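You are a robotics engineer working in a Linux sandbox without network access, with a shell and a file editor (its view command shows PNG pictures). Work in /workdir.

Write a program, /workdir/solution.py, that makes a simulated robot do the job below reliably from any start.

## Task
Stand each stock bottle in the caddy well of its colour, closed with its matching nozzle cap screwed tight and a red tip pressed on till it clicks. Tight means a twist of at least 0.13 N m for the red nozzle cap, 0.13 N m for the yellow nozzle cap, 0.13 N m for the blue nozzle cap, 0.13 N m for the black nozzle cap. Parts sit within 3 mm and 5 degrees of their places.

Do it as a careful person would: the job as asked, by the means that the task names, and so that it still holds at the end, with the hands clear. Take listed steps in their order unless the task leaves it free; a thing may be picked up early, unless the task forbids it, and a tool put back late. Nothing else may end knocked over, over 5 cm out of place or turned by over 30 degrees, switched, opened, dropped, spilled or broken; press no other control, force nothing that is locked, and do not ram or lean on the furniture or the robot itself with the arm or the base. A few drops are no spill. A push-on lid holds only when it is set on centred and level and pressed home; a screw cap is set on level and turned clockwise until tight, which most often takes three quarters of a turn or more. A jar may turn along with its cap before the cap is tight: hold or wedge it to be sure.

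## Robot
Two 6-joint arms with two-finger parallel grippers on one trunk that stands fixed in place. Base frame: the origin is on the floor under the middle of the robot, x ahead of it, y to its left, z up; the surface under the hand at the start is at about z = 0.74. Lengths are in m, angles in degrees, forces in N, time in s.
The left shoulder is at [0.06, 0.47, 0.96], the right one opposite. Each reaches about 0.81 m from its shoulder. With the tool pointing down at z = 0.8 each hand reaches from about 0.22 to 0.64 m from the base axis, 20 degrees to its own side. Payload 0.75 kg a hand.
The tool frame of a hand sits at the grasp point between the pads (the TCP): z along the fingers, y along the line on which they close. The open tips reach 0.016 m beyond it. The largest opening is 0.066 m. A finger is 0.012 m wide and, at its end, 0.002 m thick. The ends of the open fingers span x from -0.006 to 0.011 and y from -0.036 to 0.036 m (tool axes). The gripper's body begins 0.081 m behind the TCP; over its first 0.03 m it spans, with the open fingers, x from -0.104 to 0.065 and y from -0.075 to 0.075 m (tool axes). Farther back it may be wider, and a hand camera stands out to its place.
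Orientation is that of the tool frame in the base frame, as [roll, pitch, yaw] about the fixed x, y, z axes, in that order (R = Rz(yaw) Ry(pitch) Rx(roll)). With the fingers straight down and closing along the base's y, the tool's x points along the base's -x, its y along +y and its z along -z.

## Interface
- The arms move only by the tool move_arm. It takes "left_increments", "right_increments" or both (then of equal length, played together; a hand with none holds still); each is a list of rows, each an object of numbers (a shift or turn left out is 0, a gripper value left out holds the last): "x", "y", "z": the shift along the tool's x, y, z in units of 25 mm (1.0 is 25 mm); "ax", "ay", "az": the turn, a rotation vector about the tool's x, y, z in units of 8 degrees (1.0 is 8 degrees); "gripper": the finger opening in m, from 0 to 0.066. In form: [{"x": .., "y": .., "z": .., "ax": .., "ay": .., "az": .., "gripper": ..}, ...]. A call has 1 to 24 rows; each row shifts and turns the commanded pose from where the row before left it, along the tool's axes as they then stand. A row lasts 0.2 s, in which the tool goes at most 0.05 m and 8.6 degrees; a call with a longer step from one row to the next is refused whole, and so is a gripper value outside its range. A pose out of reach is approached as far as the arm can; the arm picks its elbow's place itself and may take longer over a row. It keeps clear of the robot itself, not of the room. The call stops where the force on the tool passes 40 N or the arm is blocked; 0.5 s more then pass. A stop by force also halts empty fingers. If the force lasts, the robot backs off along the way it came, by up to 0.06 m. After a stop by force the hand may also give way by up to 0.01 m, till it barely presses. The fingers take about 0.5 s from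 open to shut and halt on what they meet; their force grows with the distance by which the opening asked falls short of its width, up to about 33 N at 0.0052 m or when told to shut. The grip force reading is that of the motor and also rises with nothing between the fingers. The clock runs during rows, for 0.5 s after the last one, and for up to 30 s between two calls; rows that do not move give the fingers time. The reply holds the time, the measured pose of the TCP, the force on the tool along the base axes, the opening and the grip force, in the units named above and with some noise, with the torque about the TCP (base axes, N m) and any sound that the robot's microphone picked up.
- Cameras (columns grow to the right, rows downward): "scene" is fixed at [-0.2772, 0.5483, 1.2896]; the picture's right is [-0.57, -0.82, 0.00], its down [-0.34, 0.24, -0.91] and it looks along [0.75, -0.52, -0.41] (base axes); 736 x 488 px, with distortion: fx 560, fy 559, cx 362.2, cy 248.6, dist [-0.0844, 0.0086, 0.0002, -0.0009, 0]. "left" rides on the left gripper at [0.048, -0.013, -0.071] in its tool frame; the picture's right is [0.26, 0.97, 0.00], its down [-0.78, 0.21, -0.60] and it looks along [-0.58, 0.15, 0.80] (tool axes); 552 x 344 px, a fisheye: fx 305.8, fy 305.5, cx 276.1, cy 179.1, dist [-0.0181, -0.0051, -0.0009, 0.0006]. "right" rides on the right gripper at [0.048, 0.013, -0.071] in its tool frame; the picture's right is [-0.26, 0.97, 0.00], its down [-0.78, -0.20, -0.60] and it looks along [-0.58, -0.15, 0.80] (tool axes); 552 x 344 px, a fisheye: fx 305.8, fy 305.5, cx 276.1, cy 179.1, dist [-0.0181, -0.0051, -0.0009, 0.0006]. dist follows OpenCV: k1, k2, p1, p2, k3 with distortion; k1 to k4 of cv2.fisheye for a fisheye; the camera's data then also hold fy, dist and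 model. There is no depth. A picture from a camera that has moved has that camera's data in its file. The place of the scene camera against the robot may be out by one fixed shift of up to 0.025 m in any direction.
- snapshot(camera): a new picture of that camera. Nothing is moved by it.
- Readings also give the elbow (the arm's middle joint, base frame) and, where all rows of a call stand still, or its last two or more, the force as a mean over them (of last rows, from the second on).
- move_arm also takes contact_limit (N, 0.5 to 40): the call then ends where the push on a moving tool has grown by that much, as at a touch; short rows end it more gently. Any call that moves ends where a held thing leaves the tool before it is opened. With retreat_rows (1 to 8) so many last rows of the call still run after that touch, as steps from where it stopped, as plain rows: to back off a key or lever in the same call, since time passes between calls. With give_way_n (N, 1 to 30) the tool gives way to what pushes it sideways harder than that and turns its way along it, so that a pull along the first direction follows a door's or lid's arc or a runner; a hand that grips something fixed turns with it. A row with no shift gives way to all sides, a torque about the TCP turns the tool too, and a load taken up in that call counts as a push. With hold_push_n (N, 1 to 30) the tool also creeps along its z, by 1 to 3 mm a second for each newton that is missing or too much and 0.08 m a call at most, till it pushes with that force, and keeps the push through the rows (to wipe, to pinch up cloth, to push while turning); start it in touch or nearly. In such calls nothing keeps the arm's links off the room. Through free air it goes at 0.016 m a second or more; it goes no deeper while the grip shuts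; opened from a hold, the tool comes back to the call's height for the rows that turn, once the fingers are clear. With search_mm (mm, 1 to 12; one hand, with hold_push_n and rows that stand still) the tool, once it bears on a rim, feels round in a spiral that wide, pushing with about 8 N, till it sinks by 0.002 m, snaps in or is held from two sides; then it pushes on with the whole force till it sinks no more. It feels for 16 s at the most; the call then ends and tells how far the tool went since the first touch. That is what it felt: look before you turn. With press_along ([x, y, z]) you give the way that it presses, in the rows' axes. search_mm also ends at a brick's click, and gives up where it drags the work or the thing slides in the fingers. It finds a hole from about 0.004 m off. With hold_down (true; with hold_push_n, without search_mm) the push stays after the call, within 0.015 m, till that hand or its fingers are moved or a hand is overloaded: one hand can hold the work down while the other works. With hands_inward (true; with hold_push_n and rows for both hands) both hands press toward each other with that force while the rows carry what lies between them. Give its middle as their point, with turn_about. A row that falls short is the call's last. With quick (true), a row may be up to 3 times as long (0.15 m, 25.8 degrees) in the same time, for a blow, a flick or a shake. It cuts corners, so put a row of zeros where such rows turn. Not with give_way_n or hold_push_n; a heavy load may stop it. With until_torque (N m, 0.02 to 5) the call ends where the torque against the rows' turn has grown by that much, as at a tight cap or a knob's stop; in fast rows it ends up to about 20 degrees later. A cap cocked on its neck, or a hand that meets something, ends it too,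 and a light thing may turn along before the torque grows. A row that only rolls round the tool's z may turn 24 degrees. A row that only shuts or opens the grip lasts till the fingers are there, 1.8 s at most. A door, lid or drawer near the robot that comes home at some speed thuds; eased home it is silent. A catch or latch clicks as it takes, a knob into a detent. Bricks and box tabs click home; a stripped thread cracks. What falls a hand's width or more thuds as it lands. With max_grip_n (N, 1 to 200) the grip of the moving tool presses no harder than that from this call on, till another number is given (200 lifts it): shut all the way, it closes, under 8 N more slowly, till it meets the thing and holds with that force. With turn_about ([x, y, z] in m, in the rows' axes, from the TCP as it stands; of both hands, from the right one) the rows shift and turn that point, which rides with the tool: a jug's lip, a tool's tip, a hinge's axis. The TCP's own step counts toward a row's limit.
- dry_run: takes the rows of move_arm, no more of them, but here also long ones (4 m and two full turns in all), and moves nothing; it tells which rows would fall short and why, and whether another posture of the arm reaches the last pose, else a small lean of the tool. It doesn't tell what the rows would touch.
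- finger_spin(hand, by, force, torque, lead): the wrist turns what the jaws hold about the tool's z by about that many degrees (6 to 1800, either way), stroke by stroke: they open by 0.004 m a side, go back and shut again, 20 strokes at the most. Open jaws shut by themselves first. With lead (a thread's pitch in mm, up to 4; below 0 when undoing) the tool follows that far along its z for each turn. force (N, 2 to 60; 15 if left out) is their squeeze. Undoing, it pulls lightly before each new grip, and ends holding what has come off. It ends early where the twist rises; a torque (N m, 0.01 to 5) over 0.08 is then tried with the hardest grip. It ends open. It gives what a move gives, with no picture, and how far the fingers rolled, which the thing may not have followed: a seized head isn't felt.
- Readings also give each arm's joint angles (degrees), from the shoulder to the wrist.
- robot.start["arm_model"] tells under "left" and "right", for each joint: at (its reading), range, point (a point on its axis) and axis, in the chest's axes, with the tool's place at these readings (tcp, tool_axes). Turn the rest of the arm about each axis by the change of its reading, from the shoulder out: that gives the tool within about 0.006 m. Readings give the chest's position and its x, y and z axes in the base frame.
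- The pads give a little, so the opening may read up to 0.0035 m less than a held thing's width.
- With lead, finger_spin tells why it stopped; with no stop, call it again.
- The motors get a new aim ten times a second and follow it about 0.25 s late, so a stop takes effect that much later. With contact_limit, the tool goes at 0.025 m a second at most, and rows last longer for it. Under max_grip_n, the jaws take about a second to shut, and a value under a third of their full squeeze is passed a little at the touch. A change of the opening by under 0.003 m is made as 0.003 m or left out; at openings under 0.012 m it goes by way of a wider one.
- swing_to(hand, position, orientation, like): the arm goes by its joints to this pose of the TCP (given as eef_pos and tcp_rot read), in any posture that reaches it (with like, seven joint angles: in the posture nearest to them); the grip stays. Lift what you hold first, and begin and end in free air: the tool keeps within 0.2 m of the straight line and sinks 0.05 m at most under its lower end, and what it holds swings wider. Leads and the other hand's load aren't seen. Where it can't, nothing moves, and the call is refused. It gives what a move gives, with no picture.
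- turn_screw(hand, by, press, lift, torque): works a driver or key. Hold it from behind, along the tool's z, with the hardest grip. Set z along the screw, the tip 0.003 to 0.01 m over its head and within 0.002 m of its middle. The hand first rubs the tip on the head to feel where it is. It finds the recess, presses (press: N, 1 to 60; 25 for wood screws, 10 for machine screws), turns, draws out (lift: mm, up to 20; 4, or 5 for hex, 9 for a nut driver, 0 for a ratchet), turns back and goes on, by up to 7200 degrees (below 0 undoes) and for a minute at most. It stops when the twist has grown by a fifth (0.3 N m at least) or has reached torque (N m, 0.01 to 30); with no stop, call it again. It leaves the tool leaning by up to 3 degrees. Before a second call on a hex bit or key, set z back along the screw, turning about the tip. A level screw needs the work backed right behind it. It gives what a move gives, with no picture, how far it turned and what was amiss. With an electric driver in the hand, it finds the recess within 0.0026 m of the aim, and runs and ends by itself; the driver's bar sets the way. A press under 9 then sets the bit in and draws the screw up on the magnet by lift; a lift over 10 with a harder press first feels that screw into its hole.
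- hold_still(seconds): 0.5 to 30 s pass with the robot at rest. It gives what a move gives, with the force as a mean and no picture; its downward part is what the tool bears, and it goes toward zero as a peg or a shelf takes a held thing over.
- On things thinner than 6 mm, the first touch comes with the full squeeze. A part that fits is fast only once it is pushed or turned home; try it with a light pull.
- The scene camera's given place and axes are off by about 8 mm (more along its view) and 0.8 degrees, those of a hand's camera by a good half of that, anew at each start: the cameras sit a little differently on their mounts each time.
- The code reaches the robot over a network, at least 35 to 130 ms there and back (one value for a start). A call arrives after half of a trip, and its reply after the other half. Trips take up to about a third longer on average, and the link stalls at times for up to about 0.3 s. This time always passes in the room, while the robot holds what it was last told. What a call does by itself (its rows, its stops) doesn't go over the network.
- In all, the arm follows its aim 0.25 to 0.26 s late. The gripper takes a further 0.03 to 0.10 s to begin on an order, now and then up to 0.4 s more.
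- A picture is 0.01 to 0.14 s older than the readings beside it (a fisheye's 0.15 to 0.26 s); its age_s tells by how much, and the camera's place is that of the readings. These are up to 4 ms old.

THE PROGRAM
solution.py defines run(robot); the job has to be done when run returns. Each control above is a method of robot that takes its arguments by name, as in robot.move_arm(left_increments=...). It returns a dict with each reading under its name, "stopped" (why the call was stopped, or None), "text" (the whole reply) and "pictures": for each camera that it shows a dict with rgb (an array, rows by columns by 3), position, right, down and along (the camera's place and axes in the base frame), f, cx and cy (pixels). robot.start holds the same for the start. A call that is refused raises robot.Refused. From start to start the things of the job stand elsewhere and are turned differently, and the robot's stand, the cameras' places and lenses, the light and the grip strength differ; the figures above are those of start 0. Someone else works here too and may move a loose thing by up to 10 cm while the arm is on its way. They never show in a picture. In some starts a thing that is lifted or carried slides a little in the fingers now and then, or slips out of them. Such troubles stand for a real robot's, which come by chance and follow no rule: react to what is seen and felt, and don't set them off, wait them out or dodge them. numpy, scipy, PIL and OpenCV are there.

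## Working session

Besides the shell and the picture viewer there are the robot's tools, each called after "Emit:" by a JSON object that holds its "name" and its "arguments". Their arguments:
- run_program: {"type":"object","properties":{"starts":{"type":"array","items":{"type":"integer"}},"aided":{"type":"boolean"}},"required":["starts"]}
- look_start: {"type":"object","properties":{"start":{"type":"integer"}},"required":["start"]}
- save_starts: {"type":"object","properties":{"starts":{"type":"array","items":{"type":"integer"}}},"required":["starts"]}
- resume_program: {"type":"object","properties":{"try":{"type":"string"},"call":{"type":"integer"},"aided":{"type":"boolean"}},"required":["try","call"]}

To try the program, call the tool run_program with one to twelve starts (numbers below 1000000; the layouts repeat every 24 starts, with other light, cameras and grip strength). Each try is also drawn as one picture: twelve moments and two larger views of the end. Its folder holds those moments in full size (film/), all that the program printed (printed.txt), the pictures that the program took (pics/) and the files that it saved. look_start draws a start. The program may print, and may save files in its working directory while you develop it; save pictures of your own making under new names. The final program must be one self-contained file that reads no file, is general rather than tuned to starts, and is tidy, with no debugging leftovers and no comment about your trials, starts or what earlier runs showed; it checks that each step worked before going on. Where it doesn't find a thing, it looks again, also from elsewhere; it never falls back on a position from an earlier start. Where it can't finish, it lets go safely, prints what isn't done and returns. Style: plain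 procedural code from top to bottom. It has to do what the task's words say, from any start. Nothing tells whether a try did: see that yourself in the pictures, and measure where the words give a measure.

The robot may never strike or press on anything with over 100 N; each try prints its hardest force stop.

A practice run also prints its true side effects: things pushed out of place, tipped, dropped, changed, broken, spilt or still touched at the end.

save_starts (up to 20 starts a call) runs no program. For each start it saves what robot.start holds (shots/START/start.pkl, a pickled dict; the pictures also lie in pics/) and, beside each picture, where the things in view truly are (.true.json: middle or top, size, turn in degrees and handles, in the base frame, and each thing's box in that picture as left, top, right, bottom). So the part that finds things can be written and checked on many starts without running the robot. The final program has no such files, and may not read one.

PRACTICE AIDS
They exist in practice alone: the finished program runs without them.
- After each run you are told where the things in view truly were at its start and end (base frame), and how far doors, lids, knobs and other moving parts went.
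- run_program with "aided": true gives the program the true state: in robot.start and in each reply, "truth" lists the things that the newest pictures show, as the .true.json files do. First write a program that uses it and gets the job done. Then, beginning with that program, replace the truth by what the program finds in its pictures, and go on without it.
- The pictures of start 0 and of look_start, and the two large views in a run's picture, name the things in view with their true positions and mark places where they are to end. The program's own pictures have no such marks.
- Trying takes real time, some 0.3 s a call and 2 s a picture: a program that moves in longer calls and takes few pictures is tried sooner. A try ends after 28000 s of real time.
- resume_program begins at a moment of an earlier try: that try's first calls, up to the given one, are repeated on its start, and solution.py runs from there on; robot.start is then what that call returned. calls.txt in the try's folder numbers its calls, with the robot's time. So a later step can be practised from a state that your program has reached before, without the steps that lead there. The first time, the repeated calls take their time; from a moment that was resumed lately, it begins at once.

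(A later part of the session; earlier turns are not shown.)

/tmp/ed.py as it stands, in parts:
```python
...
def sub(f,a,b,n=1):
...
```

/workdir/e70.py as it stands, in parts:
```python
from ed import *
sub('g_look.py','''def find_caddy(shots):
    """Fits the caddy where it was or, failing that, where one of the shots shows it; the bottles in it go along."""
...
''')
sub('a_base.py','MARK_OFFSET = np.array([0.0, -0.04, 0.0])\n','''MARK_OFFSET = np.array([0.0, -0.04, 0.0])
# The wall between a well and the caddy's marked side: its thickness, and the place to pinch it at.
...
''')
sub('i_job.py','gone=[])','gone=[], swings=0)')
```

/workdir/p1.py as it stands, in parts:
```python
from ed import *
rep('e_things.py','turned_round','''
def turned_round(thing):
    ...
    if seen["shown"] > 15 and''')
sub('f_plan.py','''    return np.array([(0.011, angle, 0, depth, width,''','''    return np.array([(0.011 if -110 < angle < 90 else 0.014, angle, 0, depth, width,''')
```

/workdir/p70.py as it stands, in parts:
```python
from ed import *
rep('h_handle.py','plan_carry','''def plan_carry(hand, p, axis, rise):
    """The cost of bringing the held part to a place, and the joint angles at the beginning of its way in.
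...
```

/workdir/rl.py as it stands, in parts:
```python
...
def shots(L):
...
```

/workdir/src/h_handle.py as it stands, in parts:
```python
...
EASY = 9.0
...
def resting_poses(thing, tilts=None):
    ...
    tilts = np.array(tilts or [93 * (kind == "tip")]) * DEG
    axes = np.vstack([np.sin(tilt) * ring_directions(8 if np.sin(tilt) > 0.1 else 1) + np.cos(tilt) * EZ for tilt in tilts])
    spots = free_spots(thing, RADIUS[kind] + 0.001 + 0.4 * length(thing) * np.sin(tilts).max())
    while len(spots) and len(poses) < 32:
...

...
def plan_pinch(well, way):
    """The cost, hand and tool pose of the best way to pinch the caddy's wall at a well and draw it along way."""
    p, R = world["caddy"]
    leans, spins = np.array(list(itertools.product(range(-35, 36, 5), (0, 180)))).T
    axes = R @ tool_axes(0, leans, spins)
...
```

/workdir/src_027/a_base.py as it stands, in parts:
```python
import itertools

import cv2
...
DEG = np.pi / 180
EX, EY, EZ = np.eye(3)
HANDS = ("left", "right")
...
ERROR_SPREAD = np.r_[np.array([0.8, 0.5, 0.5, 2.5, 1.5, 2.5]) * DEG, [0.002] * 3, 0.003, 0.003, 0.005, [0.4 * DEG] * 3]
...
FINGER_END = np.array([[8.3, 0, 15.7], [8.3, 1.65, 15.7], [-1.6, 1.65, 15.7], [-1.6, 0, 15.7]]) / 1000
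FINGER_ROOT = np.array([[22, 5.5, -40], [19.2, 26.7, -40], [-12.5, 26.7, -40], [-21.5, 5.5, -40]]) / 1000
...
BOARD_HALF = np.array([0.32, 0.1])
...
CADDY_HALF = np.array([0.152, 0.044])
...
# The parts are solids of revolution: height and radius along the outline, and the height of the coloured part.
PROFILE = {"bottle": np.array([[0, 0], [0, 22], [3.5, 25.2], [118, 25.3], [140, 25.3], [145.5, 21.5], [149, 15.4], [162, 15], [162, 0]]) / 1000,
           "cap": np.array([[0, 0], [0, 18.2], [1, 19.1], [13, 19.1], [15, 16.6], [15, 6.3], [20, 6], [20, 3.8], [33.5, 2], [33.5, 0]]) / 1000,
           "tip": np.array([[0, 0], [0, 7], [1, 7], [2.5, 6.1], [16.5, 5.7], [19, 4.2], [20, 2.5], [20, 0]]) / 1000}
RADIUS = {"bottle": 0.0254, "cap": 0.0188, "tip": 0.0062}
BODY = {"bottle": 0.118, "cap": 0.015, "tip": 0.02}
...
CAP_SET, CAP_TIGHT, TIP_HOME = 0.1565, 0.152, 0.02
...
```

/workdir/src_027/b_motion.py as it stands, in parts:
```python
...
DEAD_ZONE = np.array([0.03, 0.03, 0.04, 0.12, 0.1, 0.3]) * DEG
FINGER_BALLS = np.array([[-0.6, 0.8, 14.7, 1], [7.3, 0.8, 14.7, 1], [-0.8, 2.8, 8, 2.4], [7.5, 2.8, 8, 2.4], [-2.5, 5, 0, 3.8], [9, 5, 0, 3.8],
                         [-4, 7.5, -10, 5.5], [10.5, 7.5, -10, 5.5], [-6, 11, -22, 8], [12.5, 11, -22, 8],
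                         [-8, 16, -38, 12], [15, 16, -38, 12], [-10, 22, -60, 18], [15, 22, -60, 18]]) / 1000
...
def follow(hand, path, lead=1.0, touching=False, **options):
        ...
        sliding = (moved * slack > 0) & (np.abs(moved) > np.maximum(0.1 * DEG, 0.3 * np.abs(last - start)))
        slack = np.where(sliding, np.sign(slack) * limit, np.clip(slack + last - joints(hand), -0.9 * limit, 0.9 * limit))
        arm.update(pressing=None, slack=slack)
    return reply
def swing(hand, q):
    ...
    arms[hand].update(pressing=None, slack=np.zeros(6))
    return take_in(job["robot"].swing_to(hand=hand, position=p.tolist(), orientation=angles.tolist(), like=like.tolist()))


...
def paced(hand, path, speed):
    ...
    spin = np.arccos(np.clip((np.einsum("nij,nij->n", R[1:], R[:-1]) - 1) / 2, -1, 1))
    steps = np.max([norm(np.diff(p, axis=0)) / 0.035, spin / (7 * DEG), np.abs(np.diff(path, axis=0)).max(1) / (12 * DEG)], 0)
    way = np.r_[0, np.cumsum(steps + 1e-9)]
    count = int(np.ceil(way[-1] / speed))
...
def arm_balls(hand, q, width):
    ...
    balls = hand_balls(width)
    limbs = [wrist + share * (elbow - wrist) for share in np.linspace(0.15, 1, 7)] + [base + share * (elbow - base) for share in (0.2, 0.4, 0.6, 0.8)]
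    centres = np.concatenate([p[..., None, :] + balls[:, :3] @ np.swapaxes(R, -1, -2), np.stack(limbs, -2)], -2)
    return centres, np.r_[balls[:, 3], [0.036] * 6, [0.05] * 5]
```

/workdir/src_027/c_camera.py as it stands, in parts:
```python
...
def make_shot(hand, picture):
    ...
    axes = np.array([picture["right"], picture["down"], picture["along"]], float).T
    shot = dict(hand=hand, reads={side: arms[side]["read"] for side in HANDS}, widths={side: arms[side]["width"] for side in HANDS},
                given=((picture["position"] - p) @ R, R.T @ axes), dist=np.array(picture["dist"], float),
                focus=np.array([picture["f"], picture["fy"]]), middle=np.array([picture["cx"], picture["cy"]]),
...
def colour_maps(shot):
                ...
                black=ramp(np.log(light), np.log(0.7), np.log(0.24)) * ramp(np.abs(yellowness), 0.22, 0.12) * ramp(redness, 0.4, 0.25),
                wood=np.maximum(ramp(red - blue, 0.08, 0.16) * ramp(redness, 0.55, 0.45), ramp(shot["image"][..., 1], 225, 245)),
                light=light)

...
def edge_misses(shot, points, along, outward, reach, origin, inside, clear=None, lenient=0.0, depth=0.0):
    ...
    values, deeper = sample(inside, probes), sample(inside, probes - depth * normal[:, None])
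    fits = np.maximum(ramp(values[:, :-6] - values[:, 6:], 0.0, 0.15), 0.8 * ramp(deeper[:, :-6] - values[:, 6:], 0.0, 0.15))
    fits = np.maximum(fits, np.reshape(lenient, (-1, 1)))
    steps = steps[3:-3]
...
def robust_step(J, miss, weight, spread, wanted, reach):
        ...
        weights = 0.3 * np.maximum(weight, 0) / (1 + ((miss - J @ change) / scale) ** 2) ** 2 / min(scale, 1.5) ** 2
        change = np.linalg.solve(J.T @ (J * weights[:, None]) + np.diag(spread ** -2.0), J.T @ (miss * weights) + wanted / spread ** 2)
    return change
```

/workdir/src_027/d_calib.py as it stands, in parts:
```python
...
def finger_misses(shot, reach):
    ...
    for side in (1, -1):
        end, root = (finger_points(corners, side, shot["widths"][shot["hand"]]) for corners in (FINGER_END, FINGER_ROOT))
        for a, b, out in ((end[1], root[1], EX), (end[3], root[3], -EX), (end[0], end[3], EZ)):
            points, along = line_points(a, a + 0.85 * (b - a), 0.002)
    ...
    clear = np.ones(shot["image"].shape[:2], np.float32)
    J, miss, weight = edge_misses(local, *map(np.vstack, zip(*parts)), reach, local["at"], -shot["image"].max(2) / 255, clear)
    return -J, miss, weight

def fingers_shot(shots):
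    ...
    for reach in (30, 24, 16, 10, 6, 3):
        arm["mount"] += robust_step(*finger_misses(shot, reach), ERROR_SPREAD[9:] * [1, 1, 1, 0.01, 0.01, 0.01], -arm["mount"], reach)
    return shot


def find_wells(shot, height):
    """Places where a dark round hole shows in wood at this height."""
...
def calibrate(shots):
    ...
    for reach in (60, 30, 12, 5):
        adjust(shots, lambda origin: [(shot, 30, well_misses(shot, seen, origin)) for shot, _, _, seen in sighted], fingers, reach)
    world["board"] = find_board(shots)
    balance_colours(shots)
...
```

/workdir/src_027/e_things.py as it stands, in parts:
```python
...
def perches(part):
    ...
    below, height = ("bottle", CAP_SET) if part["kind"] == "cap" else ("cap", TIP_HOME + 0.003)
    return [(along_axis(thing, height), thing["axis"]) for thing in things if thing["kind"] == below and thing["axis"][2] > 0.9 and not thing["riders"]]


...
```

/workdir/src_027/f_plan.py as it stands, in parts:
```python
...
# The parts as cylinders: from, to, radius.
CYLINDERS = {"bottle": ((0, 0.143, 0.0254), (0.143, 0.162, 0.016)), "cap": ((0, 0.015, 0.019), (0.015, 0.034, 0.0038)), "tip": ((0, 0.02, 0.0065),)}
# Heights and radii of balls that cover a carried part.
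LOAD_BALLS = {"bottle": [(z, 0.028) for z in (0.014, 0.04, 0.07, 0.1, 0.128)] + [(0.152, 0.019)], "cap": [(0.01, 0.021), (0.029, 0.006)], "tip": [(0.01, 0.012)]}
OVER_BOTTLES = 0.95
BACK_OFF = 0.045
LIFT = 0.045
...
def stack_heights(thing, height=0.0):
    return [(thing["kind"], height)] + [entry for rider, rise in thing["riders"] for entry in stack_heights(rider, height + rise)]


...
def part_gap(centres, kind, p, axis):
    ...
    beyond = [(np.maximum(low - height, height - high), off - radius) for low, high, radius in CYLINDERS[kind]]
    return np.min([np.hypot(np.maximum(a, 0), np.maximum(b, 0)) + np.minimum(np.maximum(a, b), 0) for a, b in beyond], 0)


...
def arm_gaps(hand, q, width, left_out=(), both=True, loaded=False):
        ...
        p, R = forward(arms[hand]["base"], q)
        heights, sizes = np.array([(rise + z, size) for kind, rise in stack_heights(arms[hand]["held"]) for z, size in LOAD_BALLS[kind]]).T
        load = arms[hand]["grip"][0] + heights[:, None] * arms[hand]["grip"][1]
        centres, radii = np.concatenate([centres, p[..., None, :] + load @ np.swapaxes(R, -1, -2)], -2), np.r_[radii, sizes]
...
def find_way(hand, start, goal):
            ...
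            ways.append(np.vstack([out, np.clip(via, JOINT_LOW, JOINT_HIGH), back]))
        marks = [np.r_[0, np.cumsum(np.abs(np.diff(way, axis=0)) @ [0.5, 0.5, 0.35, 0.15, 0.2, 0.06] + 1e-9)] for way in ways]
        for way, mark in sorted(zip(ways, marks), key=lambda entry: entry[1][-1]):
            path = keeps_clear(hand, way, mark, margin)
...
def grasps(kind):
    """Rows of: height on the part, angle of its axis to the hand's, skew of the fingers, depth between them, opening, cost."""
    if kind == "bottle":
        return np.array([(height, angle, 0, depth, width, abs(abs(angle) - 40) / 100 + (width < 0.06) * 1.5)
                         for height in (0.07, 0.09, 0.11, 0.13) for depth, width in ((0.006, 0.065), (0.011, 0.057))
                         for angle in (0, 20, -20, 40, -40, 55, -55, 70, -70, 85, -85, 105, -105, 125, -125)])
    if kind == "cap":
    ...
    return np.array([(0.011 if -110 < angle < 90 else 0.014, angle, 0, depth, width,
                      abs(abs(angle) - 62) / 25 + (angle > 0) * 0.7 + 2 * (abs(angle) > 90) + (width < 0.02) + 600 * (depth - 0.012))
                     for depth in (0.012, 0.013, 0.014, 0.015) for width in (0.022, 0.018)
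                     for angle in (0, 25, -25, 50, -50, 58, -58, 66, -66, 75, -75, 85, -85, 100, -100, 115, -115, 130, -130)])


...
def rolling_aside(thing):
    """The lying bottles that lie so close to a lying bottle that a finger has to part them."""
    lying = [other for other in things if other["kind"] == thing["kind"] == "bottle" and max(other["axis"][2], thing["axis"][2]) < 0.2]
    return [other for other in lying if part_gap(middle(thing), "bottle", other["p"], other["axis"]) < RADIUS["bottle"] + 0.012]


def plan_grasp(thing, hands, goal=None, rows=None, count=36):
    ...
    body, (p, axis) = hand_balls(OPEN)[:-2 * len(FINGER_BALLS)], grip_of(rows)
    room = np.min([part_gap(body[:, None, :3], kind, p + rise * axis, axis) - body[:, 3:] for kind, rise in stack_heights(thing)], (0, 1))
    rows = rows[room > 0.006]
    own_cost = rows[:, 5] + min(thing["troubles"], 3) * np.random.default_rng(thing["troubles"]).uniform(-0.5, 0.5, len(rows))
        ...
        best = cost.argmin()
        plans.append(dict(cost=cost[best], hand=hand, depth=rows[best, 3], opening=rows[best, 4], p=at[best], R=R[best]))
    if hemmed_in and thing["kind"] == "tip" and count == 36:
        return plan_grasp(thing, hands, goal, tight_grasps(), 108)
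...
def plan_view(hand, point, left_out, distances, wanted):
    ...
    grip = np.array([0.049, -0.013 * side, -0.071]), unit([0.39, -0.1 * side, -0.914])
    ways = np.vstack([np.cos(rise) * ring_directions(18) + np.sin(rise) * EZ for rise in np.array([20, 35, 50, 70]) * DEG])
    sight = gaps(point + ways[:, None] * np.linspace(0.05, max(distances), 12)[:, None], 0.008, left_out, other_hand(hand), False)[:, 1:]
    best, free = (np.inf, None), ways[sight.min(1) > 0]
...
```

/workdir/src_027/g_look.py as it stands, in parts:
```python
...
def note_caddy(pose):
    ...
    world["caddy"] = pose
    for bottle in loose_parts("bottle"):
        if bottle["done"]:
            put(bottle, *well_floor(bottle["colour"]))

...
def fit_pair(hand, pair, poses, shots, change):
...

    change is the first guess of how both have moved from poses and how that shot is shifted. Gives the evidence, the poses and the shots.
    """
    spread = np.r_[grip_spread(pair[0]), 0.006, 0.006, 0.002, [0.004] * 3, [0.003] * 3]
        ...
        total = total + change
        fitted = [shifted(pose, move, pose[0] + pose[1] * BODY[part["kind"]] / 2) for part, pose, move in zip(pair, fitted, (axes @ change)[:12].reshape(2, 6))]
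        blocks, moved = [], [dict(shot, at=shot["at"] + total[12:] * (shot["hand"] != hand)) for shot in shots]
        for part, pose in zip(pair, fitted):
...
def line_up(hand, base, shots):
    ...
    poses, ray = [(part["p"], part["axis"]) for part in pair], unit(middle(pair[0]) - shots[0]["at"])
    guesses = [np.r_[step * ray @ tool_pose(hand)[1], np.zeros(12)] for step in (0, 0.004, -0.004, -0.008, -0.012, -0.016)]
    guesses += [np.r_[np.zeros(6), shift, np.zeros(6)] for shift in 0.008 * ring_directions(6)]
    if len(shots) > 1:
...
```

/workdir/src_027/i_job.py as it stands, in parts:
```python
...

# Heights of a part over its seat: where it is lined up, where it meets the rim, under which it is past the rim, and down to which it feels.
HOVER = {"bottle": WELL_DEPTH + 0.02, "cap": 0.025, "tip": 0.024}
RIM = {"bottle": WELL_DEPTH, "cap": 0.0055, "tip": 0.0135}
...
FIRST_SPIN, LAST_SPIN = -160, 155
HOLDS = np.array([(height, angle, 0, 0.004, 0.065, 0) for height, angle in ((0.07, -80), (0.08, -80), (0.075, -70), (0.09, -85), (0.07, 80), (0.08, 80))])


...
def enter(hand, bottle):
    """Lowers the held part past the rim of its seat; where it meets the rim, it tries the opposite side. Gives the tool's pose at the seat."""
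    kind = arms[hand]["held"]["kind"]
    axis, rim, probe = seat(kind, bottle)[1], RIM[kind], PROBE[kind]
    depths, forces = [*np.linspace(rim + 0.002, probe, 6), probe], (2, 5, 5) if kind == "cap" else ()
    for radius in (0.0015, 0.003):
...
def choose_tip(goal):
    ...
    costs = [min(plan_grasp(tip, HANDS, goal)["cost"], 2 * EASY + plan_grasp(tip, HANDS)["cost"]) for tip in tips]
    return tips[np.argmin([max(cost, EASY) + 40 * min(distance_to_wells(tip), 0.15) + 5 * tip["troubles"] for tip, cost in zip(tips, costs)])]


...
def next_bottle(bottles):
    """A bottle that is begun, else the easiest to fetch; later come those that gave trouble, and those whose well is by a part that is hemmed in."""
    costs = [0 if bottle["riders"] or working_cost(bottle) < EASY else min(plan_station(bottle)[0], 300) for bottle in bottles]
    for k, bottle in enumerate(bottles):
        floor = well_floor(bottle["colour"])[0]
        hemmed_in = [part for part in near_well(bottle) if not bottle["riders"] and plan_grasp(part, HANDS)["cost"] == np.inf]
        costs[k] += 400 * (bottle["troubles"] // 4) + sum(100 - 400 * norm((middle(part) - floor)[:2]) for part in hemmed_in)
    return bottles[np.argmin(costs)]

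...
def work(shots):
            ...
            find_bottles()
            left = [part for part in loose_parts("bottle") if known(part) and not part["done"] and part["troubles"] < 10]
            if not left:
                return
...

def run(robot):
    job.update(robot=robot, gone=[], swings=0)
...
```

```bash
cd /workdir && rm -rf src_pre && cp -r src src_pre && cat > p71.py <<'EOF'
N={}
def L(f,n,text,span=1): N.setdefault(f,[]).append((n,span,text))
f='a_base.py'
L(f,46,'''PROFILE = {"bottle": np.array([[0, 0], [0, 22], [3.5, 25.2], [118, 25.3], [140, 25.3], [145.5, 21.5], [149, 15.4],
                               [162, 15], [162, 0]]) / 1000,''')
L(f,47,'''           "cap": np.array([[0, 0], [0, 18.2], [1, 19.1], [13, 19.1], [15, 16.6], [15, 6.3], [20, 6], [20, 3.8],
                            [33.5, 2], [33.5, 0]]) / 1000,''')
L(f,105,'''    return (about(2, np.multiply(heading, DEG)) @ about(1, np.pi - np.multiply(lean, DEG))
            @ about(2, np.multiply(spin, DEG)))''')
L(f,176,'''    return (np.array(reply[hand + "_eef_pos"], float),
            Rotation.from_euler("xyz", reply[hand + "_tcp_rot"], degrees=True).as_matrix())''')
f='b_motion.py'
L(f,6,'''FINGER_BALLS = np.array([[-0.6, 0.8, 14.7, 1], [7.3, 0.8, 14.7, 1], [-0.8, 2.8, 8, 2.4], [7.5, 2.8, 8, 2.4],
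                         [-2.5, 5, 0, 3.8], [9, 5, 0, 3.8],''')
L(f,84,'''            row = np.r_[shift / 0.025, spin / (8 * DEG)] / count
            rows.append(dict(zip(("x", "y", "z", "ax", "ay", "az"), row.tolist())))''')
L(f,102,'''    """Runs through joint angles, a row each, aiming ahead by the joints' sag and by the share lead of their stiction.''')
L(f,123,'''        slack = np.where(sliding, np.sign(slack) * limit,
                         np.clip(slack + last - joints(hand), -0.9 * limit, 0.9 * limit))''')
L(f,134,'''    return take_in(job["robot"].swing_to(hand=hand, position=p.tolist(), orientation=angles.tolist(),
                                         like=like.tolist()))''')
L(f,152,'''    steps = np.max([norm(np.diff(p, axis=0)) / 0.035, spin / (7 * DEG),
                    np.abs(np.diff(path, axis=0)).max(1) / (12 * DEG)], 0)''')
L(f,221,'''    limbs = [wrist + share * (elbow - wrist) for share in np.linspace(0.15, 1, 7)]
    limbs += [base + share * (elbow - base) for share in (0.2, 0.4, 0.6, 0.8)]''')
f='c_camera.py'
L(f,13,'''    shot = dict(hand=hand, reads={side: arms[side]["read"] for side in HANDS},
                widths={side: arms[side]["width"] for side in HANDS},''')
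L(f,59,'''    points = corners
    if len(corners) <= 16:
        shares = np.linspace(0, 1, 7)[:, None, None, None]
        points = (corners[:, None] + shares * (corners - corners[:, None])).reshape(-1, 3)''',2)
L(f,109,'''                black=(ramp(np.log(light), np.log(0.7), np.log(0.24)) * ramp(np.abs(yellowness), 0.22, 0.12)
                       * ramp(redness, 0.4, 0.25)),''')
L(f,110,'''                wood=np.maximum(ramp(red - blue, 0.08, 0.16) * ramp(redness, 0.55, 0.45),
                                ramp(shot["image"][..., 1], 225, 245)),''')
L(f,134,'''    The map inside is to fall across the edge, or from depth pixels within it; else the edge has the weight lenient.''')
L(f,151,'''    fits = np.maximum(ramp(values[:, :-6] - values[:, 6:], 0.0, 0.15),
                      0.8 * ramp(deeper[:, :-6] - values[:, 6:], 0.0, 0.15))''')
L(f,169,'''        change = np.linalg.solve(J.T @ (J * weights[:, None]) + np.diag(spread ** -2.0),
                                 J.T @ (miss * weights) + wanted / spread ** 2)''')
f='d_calib.py'
L(f,42,'''        end, root = (finger_points(corners, side, shot["widths"][shot["hand"]])
                     for corners in (FINGER_END, FINGER_ROOT))''')
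L(f,47,'''    J, miss, weight = edge_misses(local, *map(np.vstack, zip(*parts)), reach, local["at"],
                                  -shot["image"].max(2) / 255, clear)''')
L(f,56,'''        arm["mount"] += robust_step(*finger_misses(shot, reach), ERROR_SPREAD[9:] * [1, 1, 1, 0.01, 0.01, 0.01],
                                    -arm["mount"], reach)''')
L(f,63,'''    grid = level_grid(np.arange(0.24, 0.74, step), np.arange(-0.42, 0.36, step), height)''')
L(f,100,'''    return level_grid(np.arange(0.18, 0.86, step), np.arange(-0.62, 0.62, step), height)''')
L(f,116,'''        pattern = np.float32(np.sign(beyond) * (np.abs(beyond) < 0.025))
        score = cv2.filter2D(np.float32(votes / counts), -1, pattern, borderType=cv2.BORDER_CONSTANT)''')
L(f,154,'''    wanted = np.r_[-errors[0], -errors[1], level, np.zeros(6)]
    change = robust_step(*map(np.concatenate, zip(*blocks)), spread, wanted, reach)''')
L(f,196,'''        adjust(shots, lambda origin: [(shot, 30, well_misses(shot, seen, origin))
                                      for shot, _, _, seen in sighted], fingers, reach)''')
L(f,205,'''        blocks = [caddy_misses(shot, 3, shot["at"]) for shot in shots if shot["hand"] == hand]
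        _, miss, weight = map(np.concatenate, zip(*blocks))''')
f='e_things.py'
L(f,79,'''    """The edge misses along a part's outline.

    Also gives which points bound its colour, its contrast there, and how fully each point counts.
    """''')
L(f,83,'''    colour, depth = shot["maps"][thing["colour"]], radius / pixel * (0.35 if thing["kind"] == "bottle" else 0.05)
    J, miss, weight = edge_misses(shot, points, along, outward, reach, middle(thing), colour, clear,
                                  np.where(coloured, 0.25, 0.6), depth)''',2)
L(f,86,'''    contrast = sample(colour, inner) * sample(clear, inner) - sample(colour, outer)''')
L(f,87,'''    p, R = world["caddy"]
    sunk = (beyond_edge("caddy", CADDY_HALF, points) < 0) & ((points - p) @ R[:, 2] < 0.004)''')
L(f,113,'''    thing = dict(thing, agreement=0, contrast=0, evidence=0, match=0, shown=0)
    total, axes = np.zeros(6), np.kron(np.eye(2), frame)''')
L(f,162,'''    ranges = [np.arange(c - e, c + e, 0.45 * radius) for c, e in zip(centre[:2], extent)]
    grid = np.stack(np.meshgrid(*ranges, [0.0]), -1)[:, :, 0]''')
L(f,218,'''    """The best fit of a part: as guessed, level, on the other side of the board's edge, or the other way round."""''')
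L(f,243,'''    return [(along_axis(thing, height), thing["axis"]) for thing in things
            if thing["kind"] == below and thing["axis"][2] > 0.9 and not thing["riders"]]''')
L(f,248,'''    return (thing["agreement"] + max(thing["match"] - 0.7, 0) > least
            and thing["contrast"] > (0.08 if thing["match"] > 0.8 else 0.15))''')
f='f_plan.py'
L(f,6,'''CYLINDERS = {"bottle": ((0, 0.143, 0.0254), (0.143, 0.162, 0.016)),
             "cap": ((0, 0.015, 0.019), (0.015, 0.034, 0.0038)),
             "tip": ((0, 0.02, 0.0065),)}''')
L(f,8,'''LOAD_BALLS = {"bottle": [(z, 0.028) for z in (0.014, 0.04, 0.07, 0.1, 0.128)] + [(0.152, 0.019)],
              "cap": [(0.01, 0.021), (0.029, 0.006)],
              "tip": [(0.01, 0.012)]}''')
L(f,16,'''    return [(thing["kind"], height)] + [entry for rider, rise in thing["riders"]
                                        for entry in stack_heights(rider, height + rise)]''')
L(f,29,'''    return np.min([np.hypot(np.maximum(a, 0), np.maximum(b, 0)) + np.minimum(np.maximum(a, b), 0)
                   for a, b in beyond], 0)''')
L(f,62,'''        heights, sizes = np.array([(rise + z, size) for kind, rise in stack_heights(arms[hand]["held"])
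                                   for z, size in LOAD_BALLS[kind]]).T''')
L(f,64,'''        centres = np.concatenate([centres, p[..., None, :] + load @ np.swapaxes(R, -1, -2)], -2)
        radii = np.r_[radii, sizes]''')
L(f,71,'''    cost = (np.exp(-np.abs(spare) / (8 * DEG)).sum(-1) + 3 * np.exp(-np.abs(q[..., 4]) / (10 * DEG))
            + 0.3 * q[..., 3] ** 2)''')
L(f,113,'''        marks = [np.r_[0, np.cumsum(np.abs(np.diff(way, axis=0)) @ [0.5, 0.5, 0.35, 0.15, 0.2, 0.06] + 1e-9)]
                 for way in ways]''')
L(f,128,'''    high_up = inverse(arms[hand]["base"], np.array(PARKING[hand]) * [1.6, 0.5, 1], tool_axes(0, 0, 0))
    for via in (high_up, parking(hand)):''')
L(f,145,'''    """Leaves a stretched wrist, where rows stall: by the joints, along the path or else with the wrist alone."""''')
L(f,174,'''        miss = tool_pose(hand)[0] - forward(arms[hand]["base"], goal)[0]
        if norm(miss) < 0.015 and abs(joints(hand)[3] - goal[3]) < 30 * DEG:''')
L(f,187,'''    """Rows of: height on the part, angle of its axis to the hand's, skew, depth in the fingers, opening, cost."""''')
L(f,197,'''                      abs(abs(angle) - 62) / 25 + (angle > 0) * 0.7 + 2 * (abs(angle) > 90) + (width < 0.02)
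                      + 600 * (depth - 0.012))''')
L(f,199,'''                     for angle in (0, 25, -25, 50, -50, 58, -58, 66, -66, 75, -75, 85, -85,
                                   100, -100, 115, -115, 130, -130)])''')
L(f,223,'''    """The cost of tool poses at a part: open and shut, on the way up by rise and on the way back along the fingers."""''')
L(f,247,'''    lying = [other for other in things
             if other["kind"] == thing["kind"] == "bottle" and max(other["axis"][2], thing["axis"][2]) < 0.2]''')
L(f,248,'''    return [other for other in lying
            if part_gap(middle(thing), "bottle", other["p"], other["axis"]) < RADIUS["bottle"] + 0.012]''')
L(f,252,'''    """The cheapest hand and grasp to take a part and bring it to a goal (place, axis, way in).

    Its cost is infinite if there is none.
    """''')
L(f,255,'''    room = np.min([part_gap(body[:, None, :3], kind, p + rise * axis, axis) - body[:, 3:]
                   for kind, rise in stack_heights(thing)], (0, 1))''')
L(f,257,'''    variation = np.random.default_rng(thing["troubles"]).uniform(-0.5, 0.5, len(rows))
    own_cost = rows[:, 5] + min(thing["troubles"], 3) * variation''')
L(f,268,'''            grips = zip(*grip_of(rows[usable]))
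            cost[usable] += rate_grips(hand, thing, grips, rows[usable, 4], *goal, family(thing))[0]''')
L(f,270,'''        plans.append(dict(cost=cost[best], hand=hand, depth=rows[best, 3], opening=rows[best, 4],
                          p=at[best], R=R[best]))''')
L(f,280,'''    ways = np.vstack([np.cos(rise) * ring_directions(18) + np.sin(rise) * EZ
                      for rise in np.array([20, 35, 50, 70]) * DEG])''')
L(f,281,'''    rays = point + ways[:, None] * np.linspace(0.05, max(distances), 12)[:, None]
    sight = gaps(rays, 0.008, left_out, other_hand(hand), False)[:, 1:]''')
L(f,284,'''        poses = [poses_round(point + distance * way, way, grip, 12) for way in free]
        q = inverse(arms[hand]["base"], *map(np.array, zip(*poses)))''')
f='g_look.py'
L(f,34,'''            p, R = np.array([x - shift, side * (y - shift), z]), tool_axes(side * heading, lean, side * spin)
            q = inverse(arms[hand]["base"], p, R)''')
L(f,51,'''        blocks = [caddy_misses(shot, reach, origin, clear) for shot, clear in zip(shots, clears)]
        J, miss, weight = map(np.concatenate, zip(*blocks))''')
L(f,120,'''    """Looks for a missing part from close by, spot after spot, from where it was last. Tells whether it is found."""''')
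L(f,183,'''    """Tries how the held part may have slid or swung in the fingers. Notes it and tells so if the shots show it."""''')
L(f,195,'''    moved = norm(middle(best) - middle(thing)) > 0.005 or angle_between(best["axis"], thing["axis"]) > 12 * DEG
    slid = best["match"] > 0.4 and moved''')
L(f,204,'''    change is the first guess of how both have moved from poses and how that shot is shifted.
    Gives the evidence, the poses and the shots.''')
L(f,211,'''        fitted = [shifted(pose, move, pose[0] + pose[1] * BODY[part["kind"]] / 2)
                  for part, pose, move in zip(pair, fitted, (axes @ change)[:12].reshape(2, 6))]''')
L(f,226,'''    evidence = np.sum((met + contrast - 0.6)[weight >= 0]) - 2 * np.sum(np.log1p(0.5 * (total / spread) ** 2))
    return evidence, fitted, moved''')
L(f,233,'''    guesses = [np.r_[step * ray @ tool_pose(hand)[1], np.zeros(12)]
               for step in (0, 0.004, -0.004, -0.008, -0.012, -0.016)]''')
L(f,276,'''    wanted = [slant + side * np.cross(ray, EZ) for side in (1, -1)]
    q = plan_view(helper, point, left_out, (0.17, 0.22, 0.28, 0.35), wanted)''')
f='h_handle.py'
L(f,53,'''    places = p + 0.002 * EZ - np.linspace(0, BACK_OFF, 10)[:, None] * R[:, 2]
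    back = inverse(arms[hand]["base"], places, R, joints(hand))''')
L(f,87,'''    """Brings the held part to the beginning of its way in and measures how it is held. Gives both hands' shots."""''')
L(f,116,'''    """Goes down an axis through these heights over the pose, then presses with these forces. Gives the end height."""''')
L(f,145,'''    """Level places with that much room round them and none of the parts but this one.

    The roomiest in the middle come first, or those on the part's own side if it needs much room.
    """''')
L(f,148,'''    level = np.abs(beyond_edge("board", BOARD_HALF, spots)) > radius + 0.004
    spots = spots[level & (spots[:, 0] > world["board"][0][0] - 0.18 + radius)]''')
L(f,156,'''    """Places and axes to leave a part in, the handiest first; without tilts, a tip lies and the others stand."""''')
L(f,159,'''    axes = np.vstack([np.sin(tilt) * ring_directions(8 if np.sin(tilt) > 0.1 else 1) + np.cos(tilt) * EZ
                      for tilt in tilts])''')
L(f,180,'''    """Moves a part to where it can be taken for its goal at a cost under the limit. Tells whether it has."""''')
L(f,185,'''            cost = max(cost, plan_grasp(thing, HANDS, (p, axis, 0.03 * EZ))["cost"])
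            best = min(best, (cost, (p, axis)), key=lambda entry: entry[0])''')
f='i_job.py'
L(f,5,'''# Heights of a part over its seat: where it is lined up, where it meets the rim, under which it is past the rim,
# and down to which it feels.''')
L(f,13,'''HOLDS = np.array([(height, angle, 0, 0.004, 0.065, 0)
                  for height, angle in ((0.07, -80), (0.08, -80), (0.075, -70), (0.09, -85), (0.07, 80), (0.08, 80))])''')
L(f,18,'''    if kind == "bottle":
        p, axis = well_floor(bottle["colour"])
    else:
        p, axis = along_axis(bottle, CAP_SET if kind == "cap" else CAP_TIGHT + TIP_HOME), EZ''')
L(f,37,'''    """Lowers the held part past the rim of its seat; where it meets the rim, it tries the opposite side.

    Gives the tool's pose at the seat.
    """''')
L(f,110,'''    wound_back = inverse(arms["right"]["base"], p + 0.008 * EZ, R)
    follow("right", paced("right", np.linspace(joints("right"), wound_back, 30), 1))''')
L(f,122,'''    steps = [(*screwing_pose(cap["p"] - EZ * PITCH * angle / 360, first + angle), -force * EZ) for angle in turns]
    press("right", steps, **options)''')
L(f,165,'''    return (norm(offset[:2]) < 0.005 and 0.148 < offset[2] < 0.16
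            and angle_between(cap["axis"], bottle["axis"]) < 7 * DEG)''')
L(f,195,'''    return tips[np.argmin([max(cost, EASY) + 40 * min(distance_to_wells(tip), 0.15) + 5 * tip["troubles"]
                           for tip, cost in zip(tips, costs)])]''')
L(f,203,'''    """Sets the held tip over the nozzle and presses harder until it clicks, else lifts it off. Tells whether it has."""''')
L(f,221,'''    home = press_home(hand, bottle, (6, 11, 16)) or press_home(hand, bottle, (6, 11, 16, 22))
    require(home, "the tip has not clicked")''')
L(f,264,'''    """A bottle that is begun, else the easiest to fetch.

    Later come those that gave trouble, and those whose well is by a part that is hemmed in.
    """''')
L(f,265,'''    costs = [0 if bottle["riders"] or working_cost(bottle) < EASY else min(plan_station(bottle)[0], 300)
             for bottle in bottles]''')
L(f,268,'''        hemmed_in = [part for part in near_well(bottle)
                     if not bottle["riders"] and plan_grasp(part, HANDS)["cost"] == np.inf]''')
L(f,269,'''        costs[k] += 400 * (bottle["troubles"] // 4)
        costs[k] += sum(100 - 400 * norm((middle(part) - floor)[:2]) for part in hemmed_in)''')
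L(f,347,'''            left = [part for part in loose_parts("bottle")
                    if known(part) and not part["done"] and part["troubles"] < 10]''')
for f,eds in N.items():
    lines=open('src_pre/'+f).read().split('\n')
    for n,span,text in sorted(eds,reverse=True):
        assert len(lines[n-1])>120,(f,n)
        lines[n-1:n-1+span]=text.split('\n')
    open('src/'+f,'w').write('\n'.join(lines))
EOF
python3 p71.py && cat > p72.py <<'EOF'
from ed import *
sub('d_calib.py','def find_wells(shot, height):','''def level_grid(xs, ys, height):
    return np.stack(np.meshgrid(xs, ys, [height], indexing="ij"), -1)[:, :, 0]


def find_wells(shot, height):''')
sub('a_base.py','import itertools\n','''"""Closes four stock bottles with their nozzle caps and red tips, and stands them in the caddy.

The hand cameras survey the table; caddy and board give the errors of the arms' readings, and the parts are found by
their outlines. Bottle by bottle, the cap is set on and screwed tight while the left hand holds the bottle, a tip is
pressed on till it clicks, and the bottle is stood in its well. After any trouble the table is surveyed anew.

Lengths are in m. A pose is a place p with axes R, and q are an arm's six joint angles in radians.
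"""
import itertools
''')
sub('i_job.py','''def run(robot):''','''def report():
    for bottle in loose_parts("bottle"):
        steps = ["its cap screwed tight", "a tip pressed on", "to be stood in its well"][len(family(bottle)) - 1:]
        if not bottle["done"]:
            print(f"Not done: the {name(bottle)} still needs {', '.join(steps)}.")


def run(robot):''')
sub('i_job.py','''    for bottle in loose_parts("bottle"):
        if not bottle["done"]:
            print(f"Not done: the {name(bottle)}.")''','''    report()''')
EOF
./py p72.py; for f in src/[a-i]_*.py; do awk -v f=$(basename $f) 'length>120{print f":"NR": "$0}' $f; done
cat > cmpast.py <<'EOF'
import ast,glob,sys,difflib
def load(d):
    t=ast.parse(''.join(open(f).read() for f in sorted(glob.glob(d+'/[a-i]_*.py'))))
    for n in ast.walk(t):
        if isinstance(n,(ast.FunctionDef,ast.Module)) and ast.get_docstring(n): n.body=n.body[1:]
    return ast.unparse(t).split('\n')
for l in difflib.unified_diff(load(sys.argv[1]),load(sys.argv[2]),n=0,lineterm=''):
    if not l.startswith('@@'): print(l)
EOF
python3 cmpast.py src_pre src
```

```text
--- 
+++ 
-            rows.append(dict(zip(('x', 'y', 'z', 'ax', 'ay', 'az'), (np.r_[shift / 0.025, spin / (8 * DEG)] / count).tolist())))
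+            row = np.r_[shift / 0.025, spin / (8 * DEG)] / count
+            rows.append(dict(zip(('x', 'y', 'z', 'ax', 'ay', 'az'), row.tolist())))
-    limbs = [wrist + share * (elbow - wrist) for share in np.linspace(0.15, 1, 7)] + [base + share * (elbow - base) for share in (0.2, 0.4, 0.6, 0.8)]
+    limbs = [wrist + share * (elbow - wrist) for share in np.linspace(0.15, 1, 7)]
+    limbs += [base + share * (elbow - base) for share in (0.2, 0.4, 0.6, 0.8)]
-    points = (corners[:, None] + np.linspace(0, 1, 7)[:, None, None, None] * (corners - corners[:, None])).reshape(-1, 3) if len(corners) <= 16 else corners
+    points = corners
+    if len(corners) <= 16:
+        shares = np.linspace(0, 1, 7)[:, None, None, None]
+        points = (corners[:, None] + shares * (corners - corners[:, None])).reshape(-1, 3)
+def level_grid(xs, ys, height):
+    return np.stack(np.meshgrid(xs, ys, [height], indexing='ij'), -1)[:, :, 0]
+
-    grid = np.stack(np.meshgrid(np.arange(0.24, 0.74, step), np.arange(-0.42, 0.36, step), [height], indexing='ij'), -1)[:, :, 0]
+    grid = level_grid(np.arange(0.24, 0.74, step), np.arange(-0.42, 0.36, step), height)
-    return np.stack(np.meshgrid(np.arange(0.18, 0.86, step), np.arange(-0.62, 0.62, step), [height], indexing='ij'), -1)[:, :, 0]
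+    return level_grid(np.arange(0.18, 0.86, step), np.arange(-0.62, 0.62, step), height)
-        score = cv2.filter2D(np.float32(votes / counts), -1, np.float32(np.sign(beyond) * (np.abs(beyond) < 0.025)), borderType=cv2.BORDER_CONSTANT)
+        pattern = np.float32(np.sign(beyond) * (np.abs(beyond) < 0.025))
+        score = cv2.filter2D(np.float32(votes / counts), -1, pattern, borderType=cv2.BORDER_CONSTANT)
-    change = robust_step(*map(np.concatenate, zip(*blocks)), spread, np.r_[-errors[0], -errors[1], level, np.zeros(6)], reach)
+    wanted = np.r_[-errors[0], -errors[1], level, np.zeros(6)]
+    change = robust_step(*map(np.concatenate, zip(*blocks)), spread, wanted, reach)
-        _, miss, weight = map(np.concatenate, zip(*[caddy_misses(shot, 3, shot['at']) for shot in shots if shot['hand'] == hand]))
+        blocks = [caddy_misses(shot, 3, shot['at']) for shot in shots if shot['hand'] == hand]
+        _, miss, weight = map(np.concatenate, zip(*blocks))
-    J, miss, weight = edge_misses(shot, points, along, outward, reach, middle(thing), shot['maps'][thing['colour']], clear, np.where(coloured, 0.25, 0.6), radius / pixel * (0.35 if thing['kind'] == 'bottle' else 0.05))
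+    colour, depth = (shot['maps'][thing['colour']], radius / pixel * (0.35 if thing['kind'] == 'bottle' else 0.05))
+    J, miss, weight = edge_misses(shot, points, along, outward, reach, middle(thing), colour, clear, np.where(coloured, 0.25, 0.6), depth)
-    contrast = sample(shot['maps'][thing['colour']], inner) * sample(clear, inner) - sample(shot['maps'][thing['colour']], outer)
-    sunk = (beyond_edge('caddy', CADDY_HALF, points) < 0) & ((points - world['caddy'][0]) @ world['caddy'][1][:, 2] < 0.004)
+    contrast = sample(colour, inner) * sample(clear, inner) - sample(colour, outer)
+    p, R = world['caddy']
+    sunk = (beyond_edge('caddy', CADDY_HALF, points) < 0) & ((points - p) @ R[:, 2] < 0.004)
-    thing, total, axes = (dict(thing, agreement=0, contrast=0, evidence=0, match=0, shown=0), np.zeros(6), np.kron(np.eye(2), frame))
+    thing = dict(thing, agreement=0, contrast=0, evidence=0, match=0, shown=0)
+    total, axes = (np.zeros(6), np.kron(np.eye(2), frame))
-    grid = np.stack(np.meshgrid(*[np.arange(c - e, c + e, 0.45 * radius) for c, e in zip(centre[:2], extent)], [0.0]), -1)[:, :, 0]
+    ranges = [np.arange(c - e, c + e, 0.45 * radius) for c, e in zip(centre[:2], extent)]
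+    grid = np.stack(np.meshgrid(*ranges, [0.0]), -1)[:, :, 0]
-        centres, radii = (np.concatenate([centres, p[..., None, :] + load @ np.swapaxes(R, -1, -2)], -2), np.r_[radii, sizes])
+        centres = np.concatenate([centres, p[..., None, :] + load @ np.swapaxes(R, -1, -2)], -2)
+        radii = np.r_[radii, sizes]
-    for via in (inverse(arms[hand]['base'], np.array(PARKING[hand]) * [1.6, 0.5, 1], tool_axes(0, 0, 0)), parking(hand)):
+    high_up = inverse(arms[hand]['base'], np.array(PARKING[hand]) * [1.6, 0.5, 1], tool_axes(0, 0, 0))
+    for via in (high_up, parking(hand)):
-        if norm(tool_pose(hand)[0] - forward(arms[hand]['base'], goal)[0]) < 0.015 and abs(joints(hand)[3] - goal[3]) < 30 * DEG:
+        miss = tool_pose(hand)[0] - forward(arms[hand]['base'], goal)[0]
+        if norm(miss) < 0.015 and abs(joints(hand)[3] - goal[3]) < 30 * DEG:
-    own_cost = rows[:, 5] + min(thing['troubles'], 3) * np.random.default_rng(thing['troubles']).uniform(-0.5, 0.5, len(rows))
+    variation = np.random.default_rng(thing['troubles']).uniform(-0.5, 0.5, len(rows))
+    own_cost = rows[:, 5] + min(thing['troubles'], 3) * variation
-            cost[usable] += rate_grips(hand, thing, zip(*grip_of(rows[usable])), rows[usable, 4], *goal, family(thing))[0]
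+            grips = zip(*grip_of(rows[usable]))
+            cost[usable] += rate_grips(hand, thing, grips, rows[usable, 4], *goal, family(thing))[0]
-    sight = gaps(point + ways[:, None] * np.linspace(0.05, max(distances), 12)[:, None], 0.008, left_out, other_hand(hand), False)[:, 1:]
+    rays = point + ways[:, None] * np.linspace(0.05, max(distances), 12)[:, None]
+    sight = gaps(rays, 0.008, left_out, other_hand(hand), False)[:, 1:]
-        q = inverse(arms[hand]['base'], *map(np.array, zip(*[poses_round(point + distance * way, way, grip, 12) for way in free])))
+        poses = [poses_round(point + distance * way, way, grip, 12) for way in free]
+        q = inverse(arms[hand]['base'], *map(np.array, zip(*poses)))
-            q = inverse(arms[hand]['base'], np.array([x - shift, side * (y - shift), z]), tool_axes(side * heading, lean, side * spin))
+            p, R = (np.array([x - shift, side * (y - shift), z]), tool_axes(side * heading, lean, side * spin))
+            q = inverse(arms[hand]['base'], p, R)
-        J, miss, weight = map(np.concatenate, zip(*[caddy_misses(shot, reach, origin, clear) for shot, clear in zip(shots, clears)]))
+        blocks = [caddy_misses(shot, reach, origin, clear) for shot, clear in zip(shots, clears)]
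+        J, miss, weight = map(np.concatenate, zip(*blocks))
-    slid = best['match'] > 0.4 and (norm(middle(best) - middle(thing)) > 0.005 or angle_between(best['axis'], thing['axis']) > 12 * DEG)
+    moved = norm(middle(best) - middle(thing)) > 0.005 or angle_between(best['axis'], thing['axis']) > 12 * DEG
+    slid = best['match'] > 0.4 and moved
-    return (np.sum((met + contrast - 0.6)[weight >= 0]) - 2 * np.sum(np.log1p(0.5 * (total / spread) ** 2)), fitted, moved)
+    evidence = np.sum((met + contrast - 0.6)[weight >= 0]) - 2 * np.sum(np.log1p(0.5 * (total / spread) ** 2))
+    return (evidence, fitted, moved)
-    q = plan_view(helper, point, left_out, (0.17, 0.22, 0.28, 0.35), [slant + side * np.cross(ray, EZ) for side in (1, -1)])
+    wanted = [slant + side * np.cross(ray, EZ) for side in (1, -1)]
+    q = plan_view(helper, point, left_out, (0.17, 0.22, 0.28, 0.35), wanted)
-    back = inverse(arms[hand]['base'], p + 0.002 * EZ - np.linspace(0, BACK_OFF, 10)[:, None] * R[:, 2], R, joints(hand))
+    places = p + 0.002 * EZ - np.linspace(0, BACK_OFF, 10)[:, None] * R[:, 2]
+    back = inverse(arms[hand]['base'], places, R, joints(hand))
-    spots = spots[(np.abs(beyond_edge('board', BOARD_HALF, spots)) > radius + 0.004) & (spots[:, 0] > world['board'][0][0] - 0.18 + radius)]
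+    level = np.abs(beyond_edge('board', BOARD_HALF, spots)) > radius + 0.004
+    spots = spots[level & (spots[:, 0] > world['board'][0][0] - 0.18 + radius)]
-            best = min(best, (max(cost, plan_grasp(thing, HANDS, (p, axis, 0.03 * EZ))['cost']), (p, axis)), key=lambda entry: entry[0])
+            cost = max(cost, plan_grasp(thing, HANDS, (p, axis, 0.03 * EZ))['cost'])
+            best = min(best, (cost, (p, axis)), key=lambda entry: entry[0])
-    p, axis = well_floor(bottle['colour']) if kind == 'bottle' else (along_axis(bottle, CAP_SET if kind == 'cap' else CAP_TIGHT + TIP_HOME), EZ)
+    if kind == 'bottle':
+        p, axis = well_floor(bottle['colour'])
+    else:
+        p, axis = (along_axis(bottle, CAP_SET if kind == 'cap' else CAP_TIGHT + TIP_HOME), EZ)
-    follow('right', paced('right', np.linspace(joints('right'), inverse(arms['right']['base'], p + 0.008 * EZ, R), 30), 1))
+    wound_back = inverse(arms['right']['base'], p + 0.008 * EZ, R)
+    follow('right', paced('right', np.linspace(joints('right'), wound_back, 30), 1))
-    press('right', [(*screwing_pose(cap['p'] - EZ * PITCH * angle / 360, first + angle), -force * EZ) for angle in turns], **options)
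+    steps = [(*screwing_pose(cap['p'] - EZ * PITCH * angle / 360, first + angle), -force * EZ) for angle in turns]
+    press('right', steps, **options)
-    require(press_home(hand, bottle, (6, 11, 16)) or press_home(hand, bottle, (6, 11, 16, 22)), 'the tip has not clicked')
+    home = press_home(hand, bottle, (6, 11, 16)) or press_home(hand, bottle, (6, 11, 16, 22))
+    require(home, 'the tip has not clicked')
-        costs[k] += 400 * (bottle['troubles'] // 4) + sum((100 - 400 * norm((middle(part) - floor)[:2]) for part in hemmed_in))
+        costs[k] += 400 * (bottle['troubles'] // 4)
+        costs[k] += sum((100 - 400 * norm((middle(part) - floor)[:2]) for part in hemmed_in))
+def report():
+    for bottle in loose_parts('bottle'):
+        steps = ['its cap screwed tight', 'a tip pressed on', 'to be stood in its well'][len(family(bottle)) - 1:]
+        if not bottle['done']:
+            print(f"Not done: the {name(bottle)} still needs {', '.join(steps)}.")
+
-    for bottle in loose_parts('bottle'):
-        if not bottle['done']:
-            print(f'Not done: the {name(bottle)}.')
+    report()
```

```bash
cd /workdir && cat src/[a-i]_*.py > solution.py && python3 -m py_compile solution.py && cp solution.py final_028.py && rm -rf src_028 && cp -r src src_028 && wc solution.py && sed -n 1,16p solution.py && grep -n "FINGER_BALLS = " -A5 solution.py; grep -n "open(\|pickle\|truth\|_say\|TODO" solution.py; cat t16.py | head -40; (time ./py t20.py 58 50) 2>&1 | cut -c1-260
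```

```text
  2362  14414 110479 solution.py
"""Closes four stock bottles with their nozzle caps and red tips, and stands them in the caddy.

The hand cameras survey the table; caddy and board give the errors of the arms' readings, and the parts are found by
their outlines. Bottle by bottle, the cap is set on and screwed tight while the left hand holds the bottle, a tip is
pressed on till it clicks, and the bottle is stood in its well. After any trouble the table is surveyed anew.

Lengths are in m. A pose is a place p with axes R, and q are an arm's six joint angles in radians.
"""
import itertools

import cv2
import numpy as np
from scipy import ndimage
from scipy.spatial.transform import Rotation

DEG = np.pi / 180
211:FINGER_BALLS = np.array([[-0.6, 0.8, 14.7, 1], [7.3, 0.8, 14.7, 1], [-0.8, 2.8, 8, 2.4], [7.5, 2.8, 8, 2.4],
212-                         [-2.5, 5, 0, 3.8], [9, 5, 0, 3.8],
213-                         [-4, 7.5, -10, 5.5], [10.5, 7.5, -10, 5.5], [-6, 11, -22, 8], [12.5, 11, -22, 8],
214-                         [-8, 16, -38, 12], [15, 16, -38, 12], [-10, 22, -60, 18], [15, 22, -60, 18]]) / 1000
215-job = {}
216-world = {}
from t8 import *
def load2(st,run=15):
    import os
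    reset(); L,S=loadshots(run,st); f=f'/tmp/c{st}.pkl'
    if not os.path.exists(f):
        calibrate(S); pickle.dump((world,arms,None),open(f,'wb'))
    w,a,_=pickle.load(open(f,'rb')); world.update(w); arms.update(a)
    return [prepare(s) for s in S]
for p in PARTS: p['riders']=[]
if __name__=='__main__':
  for st in map(int,sys.argv[1:]):
    S=load2(st) if st>60 else load(st); to=gauge(S); t0=time.process_time(); out=[]
    T=[t for s in S[::-1] for t in s['truth']]
    take_stock(S)
    for part in PARTS:
        t=([t for t in things if t['number']==part['number']]+[None])[0]
        if t is None: out.append('MISSING '+name(part)); continue
        t=dict(t,**{k:v for k,v in best_fit(t,S,.002).items() if k not in('p','axis')}); c=along_axis(t,length(t)/2)
        tt=min([x for x in T if x['name'].endswith(t['kind']) and x['name'].startswith(t['colour'])],key=lambda x:norm(to(x['centre'])-c))
        e=(c-to(tt['centre']))*1000
        (norm(e)>2.2 or abs(np.arccos(t['axis'][2])/DEG-tt['tilt'])>5 or t['agreement']<.6) and out.append('%s%s %s t%d/%d a%.2f c%.2f e%d'%(t['colour'][:3],t['kind'][0],np.round(e).astype(int),np.arccos(t['axis'][2])/DEG,tt['tilt'],t['agreement'],t['contrast'],t['evidence'])+(' !!' if norm(e)>5 else ''))
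    pickle.dump(things,open(f'/tmp/th{st}.pkl','wb'))
    print(st,'%.0fs'%(time.process_time()-t0),' | '.join(out),flush=True)
  mont([draw(s,things) for s in S],4,'v/a.png',.9)
58 L10 done 4 sim 993 cpu 76 {'plan_grasp': 98, 'plan_station': 11, 'find_way': 5, 'looks': 56, 'plan_view': 3} 
    blab:L130/-40=1 @375,-109 c:R8/0=2 blab:L90/-85=1 t:R11/-85=7 blab:R130/-20=0 
    blub:L130/-40=1 @375,-109 c:R8/0=2 blub:L90/-85=1 t:L11/-75=4 blub:L130/-85=1 
    yelb:L130/-40=1 @375,-109 c:R8/0=2 yelb:L90/-85=1 t:L11/-100=9 norelay yelb:L130/-40=0 
    redb:L130/-20=0 @360,-64 c:R8/0=2 redb:L90/-85=0 pinch1.3 SWINGl15 t:L11/-66=9 redb:L130/-20=0
50 L2 done 4 sim 976 cpu 43 {'plan_grasp': 34, 'plan_station': 11, 'find_way': 6, 'looks': 57, 'plan_view': 2} 
    blab:L130/-20=0 @315,-64 c:R8/0=2 blab:L90/-85=1 t:L11/-85=7 norelay blab:R130/-20=0 
    redb:L130/-20=0 @315,-64 c:R8/0=2 redb:L90/-85=1 t:L11/85=9 norelay redb:L130/-20=0 
    blub:L130/-20=0 @315,-64 c:R8/0=2 blub:L90/-85=1 t:R11/-66=3 norelay blub:L130/-40=1 
    yelb:L70/-70=1 @315,-64 c:R8/0=6 yelb:L90/-85=1 t:L11/-100=13 yelb:L130/20=1

real	1m59.132s
user	1m56.864s
sys	0m2.223s
```

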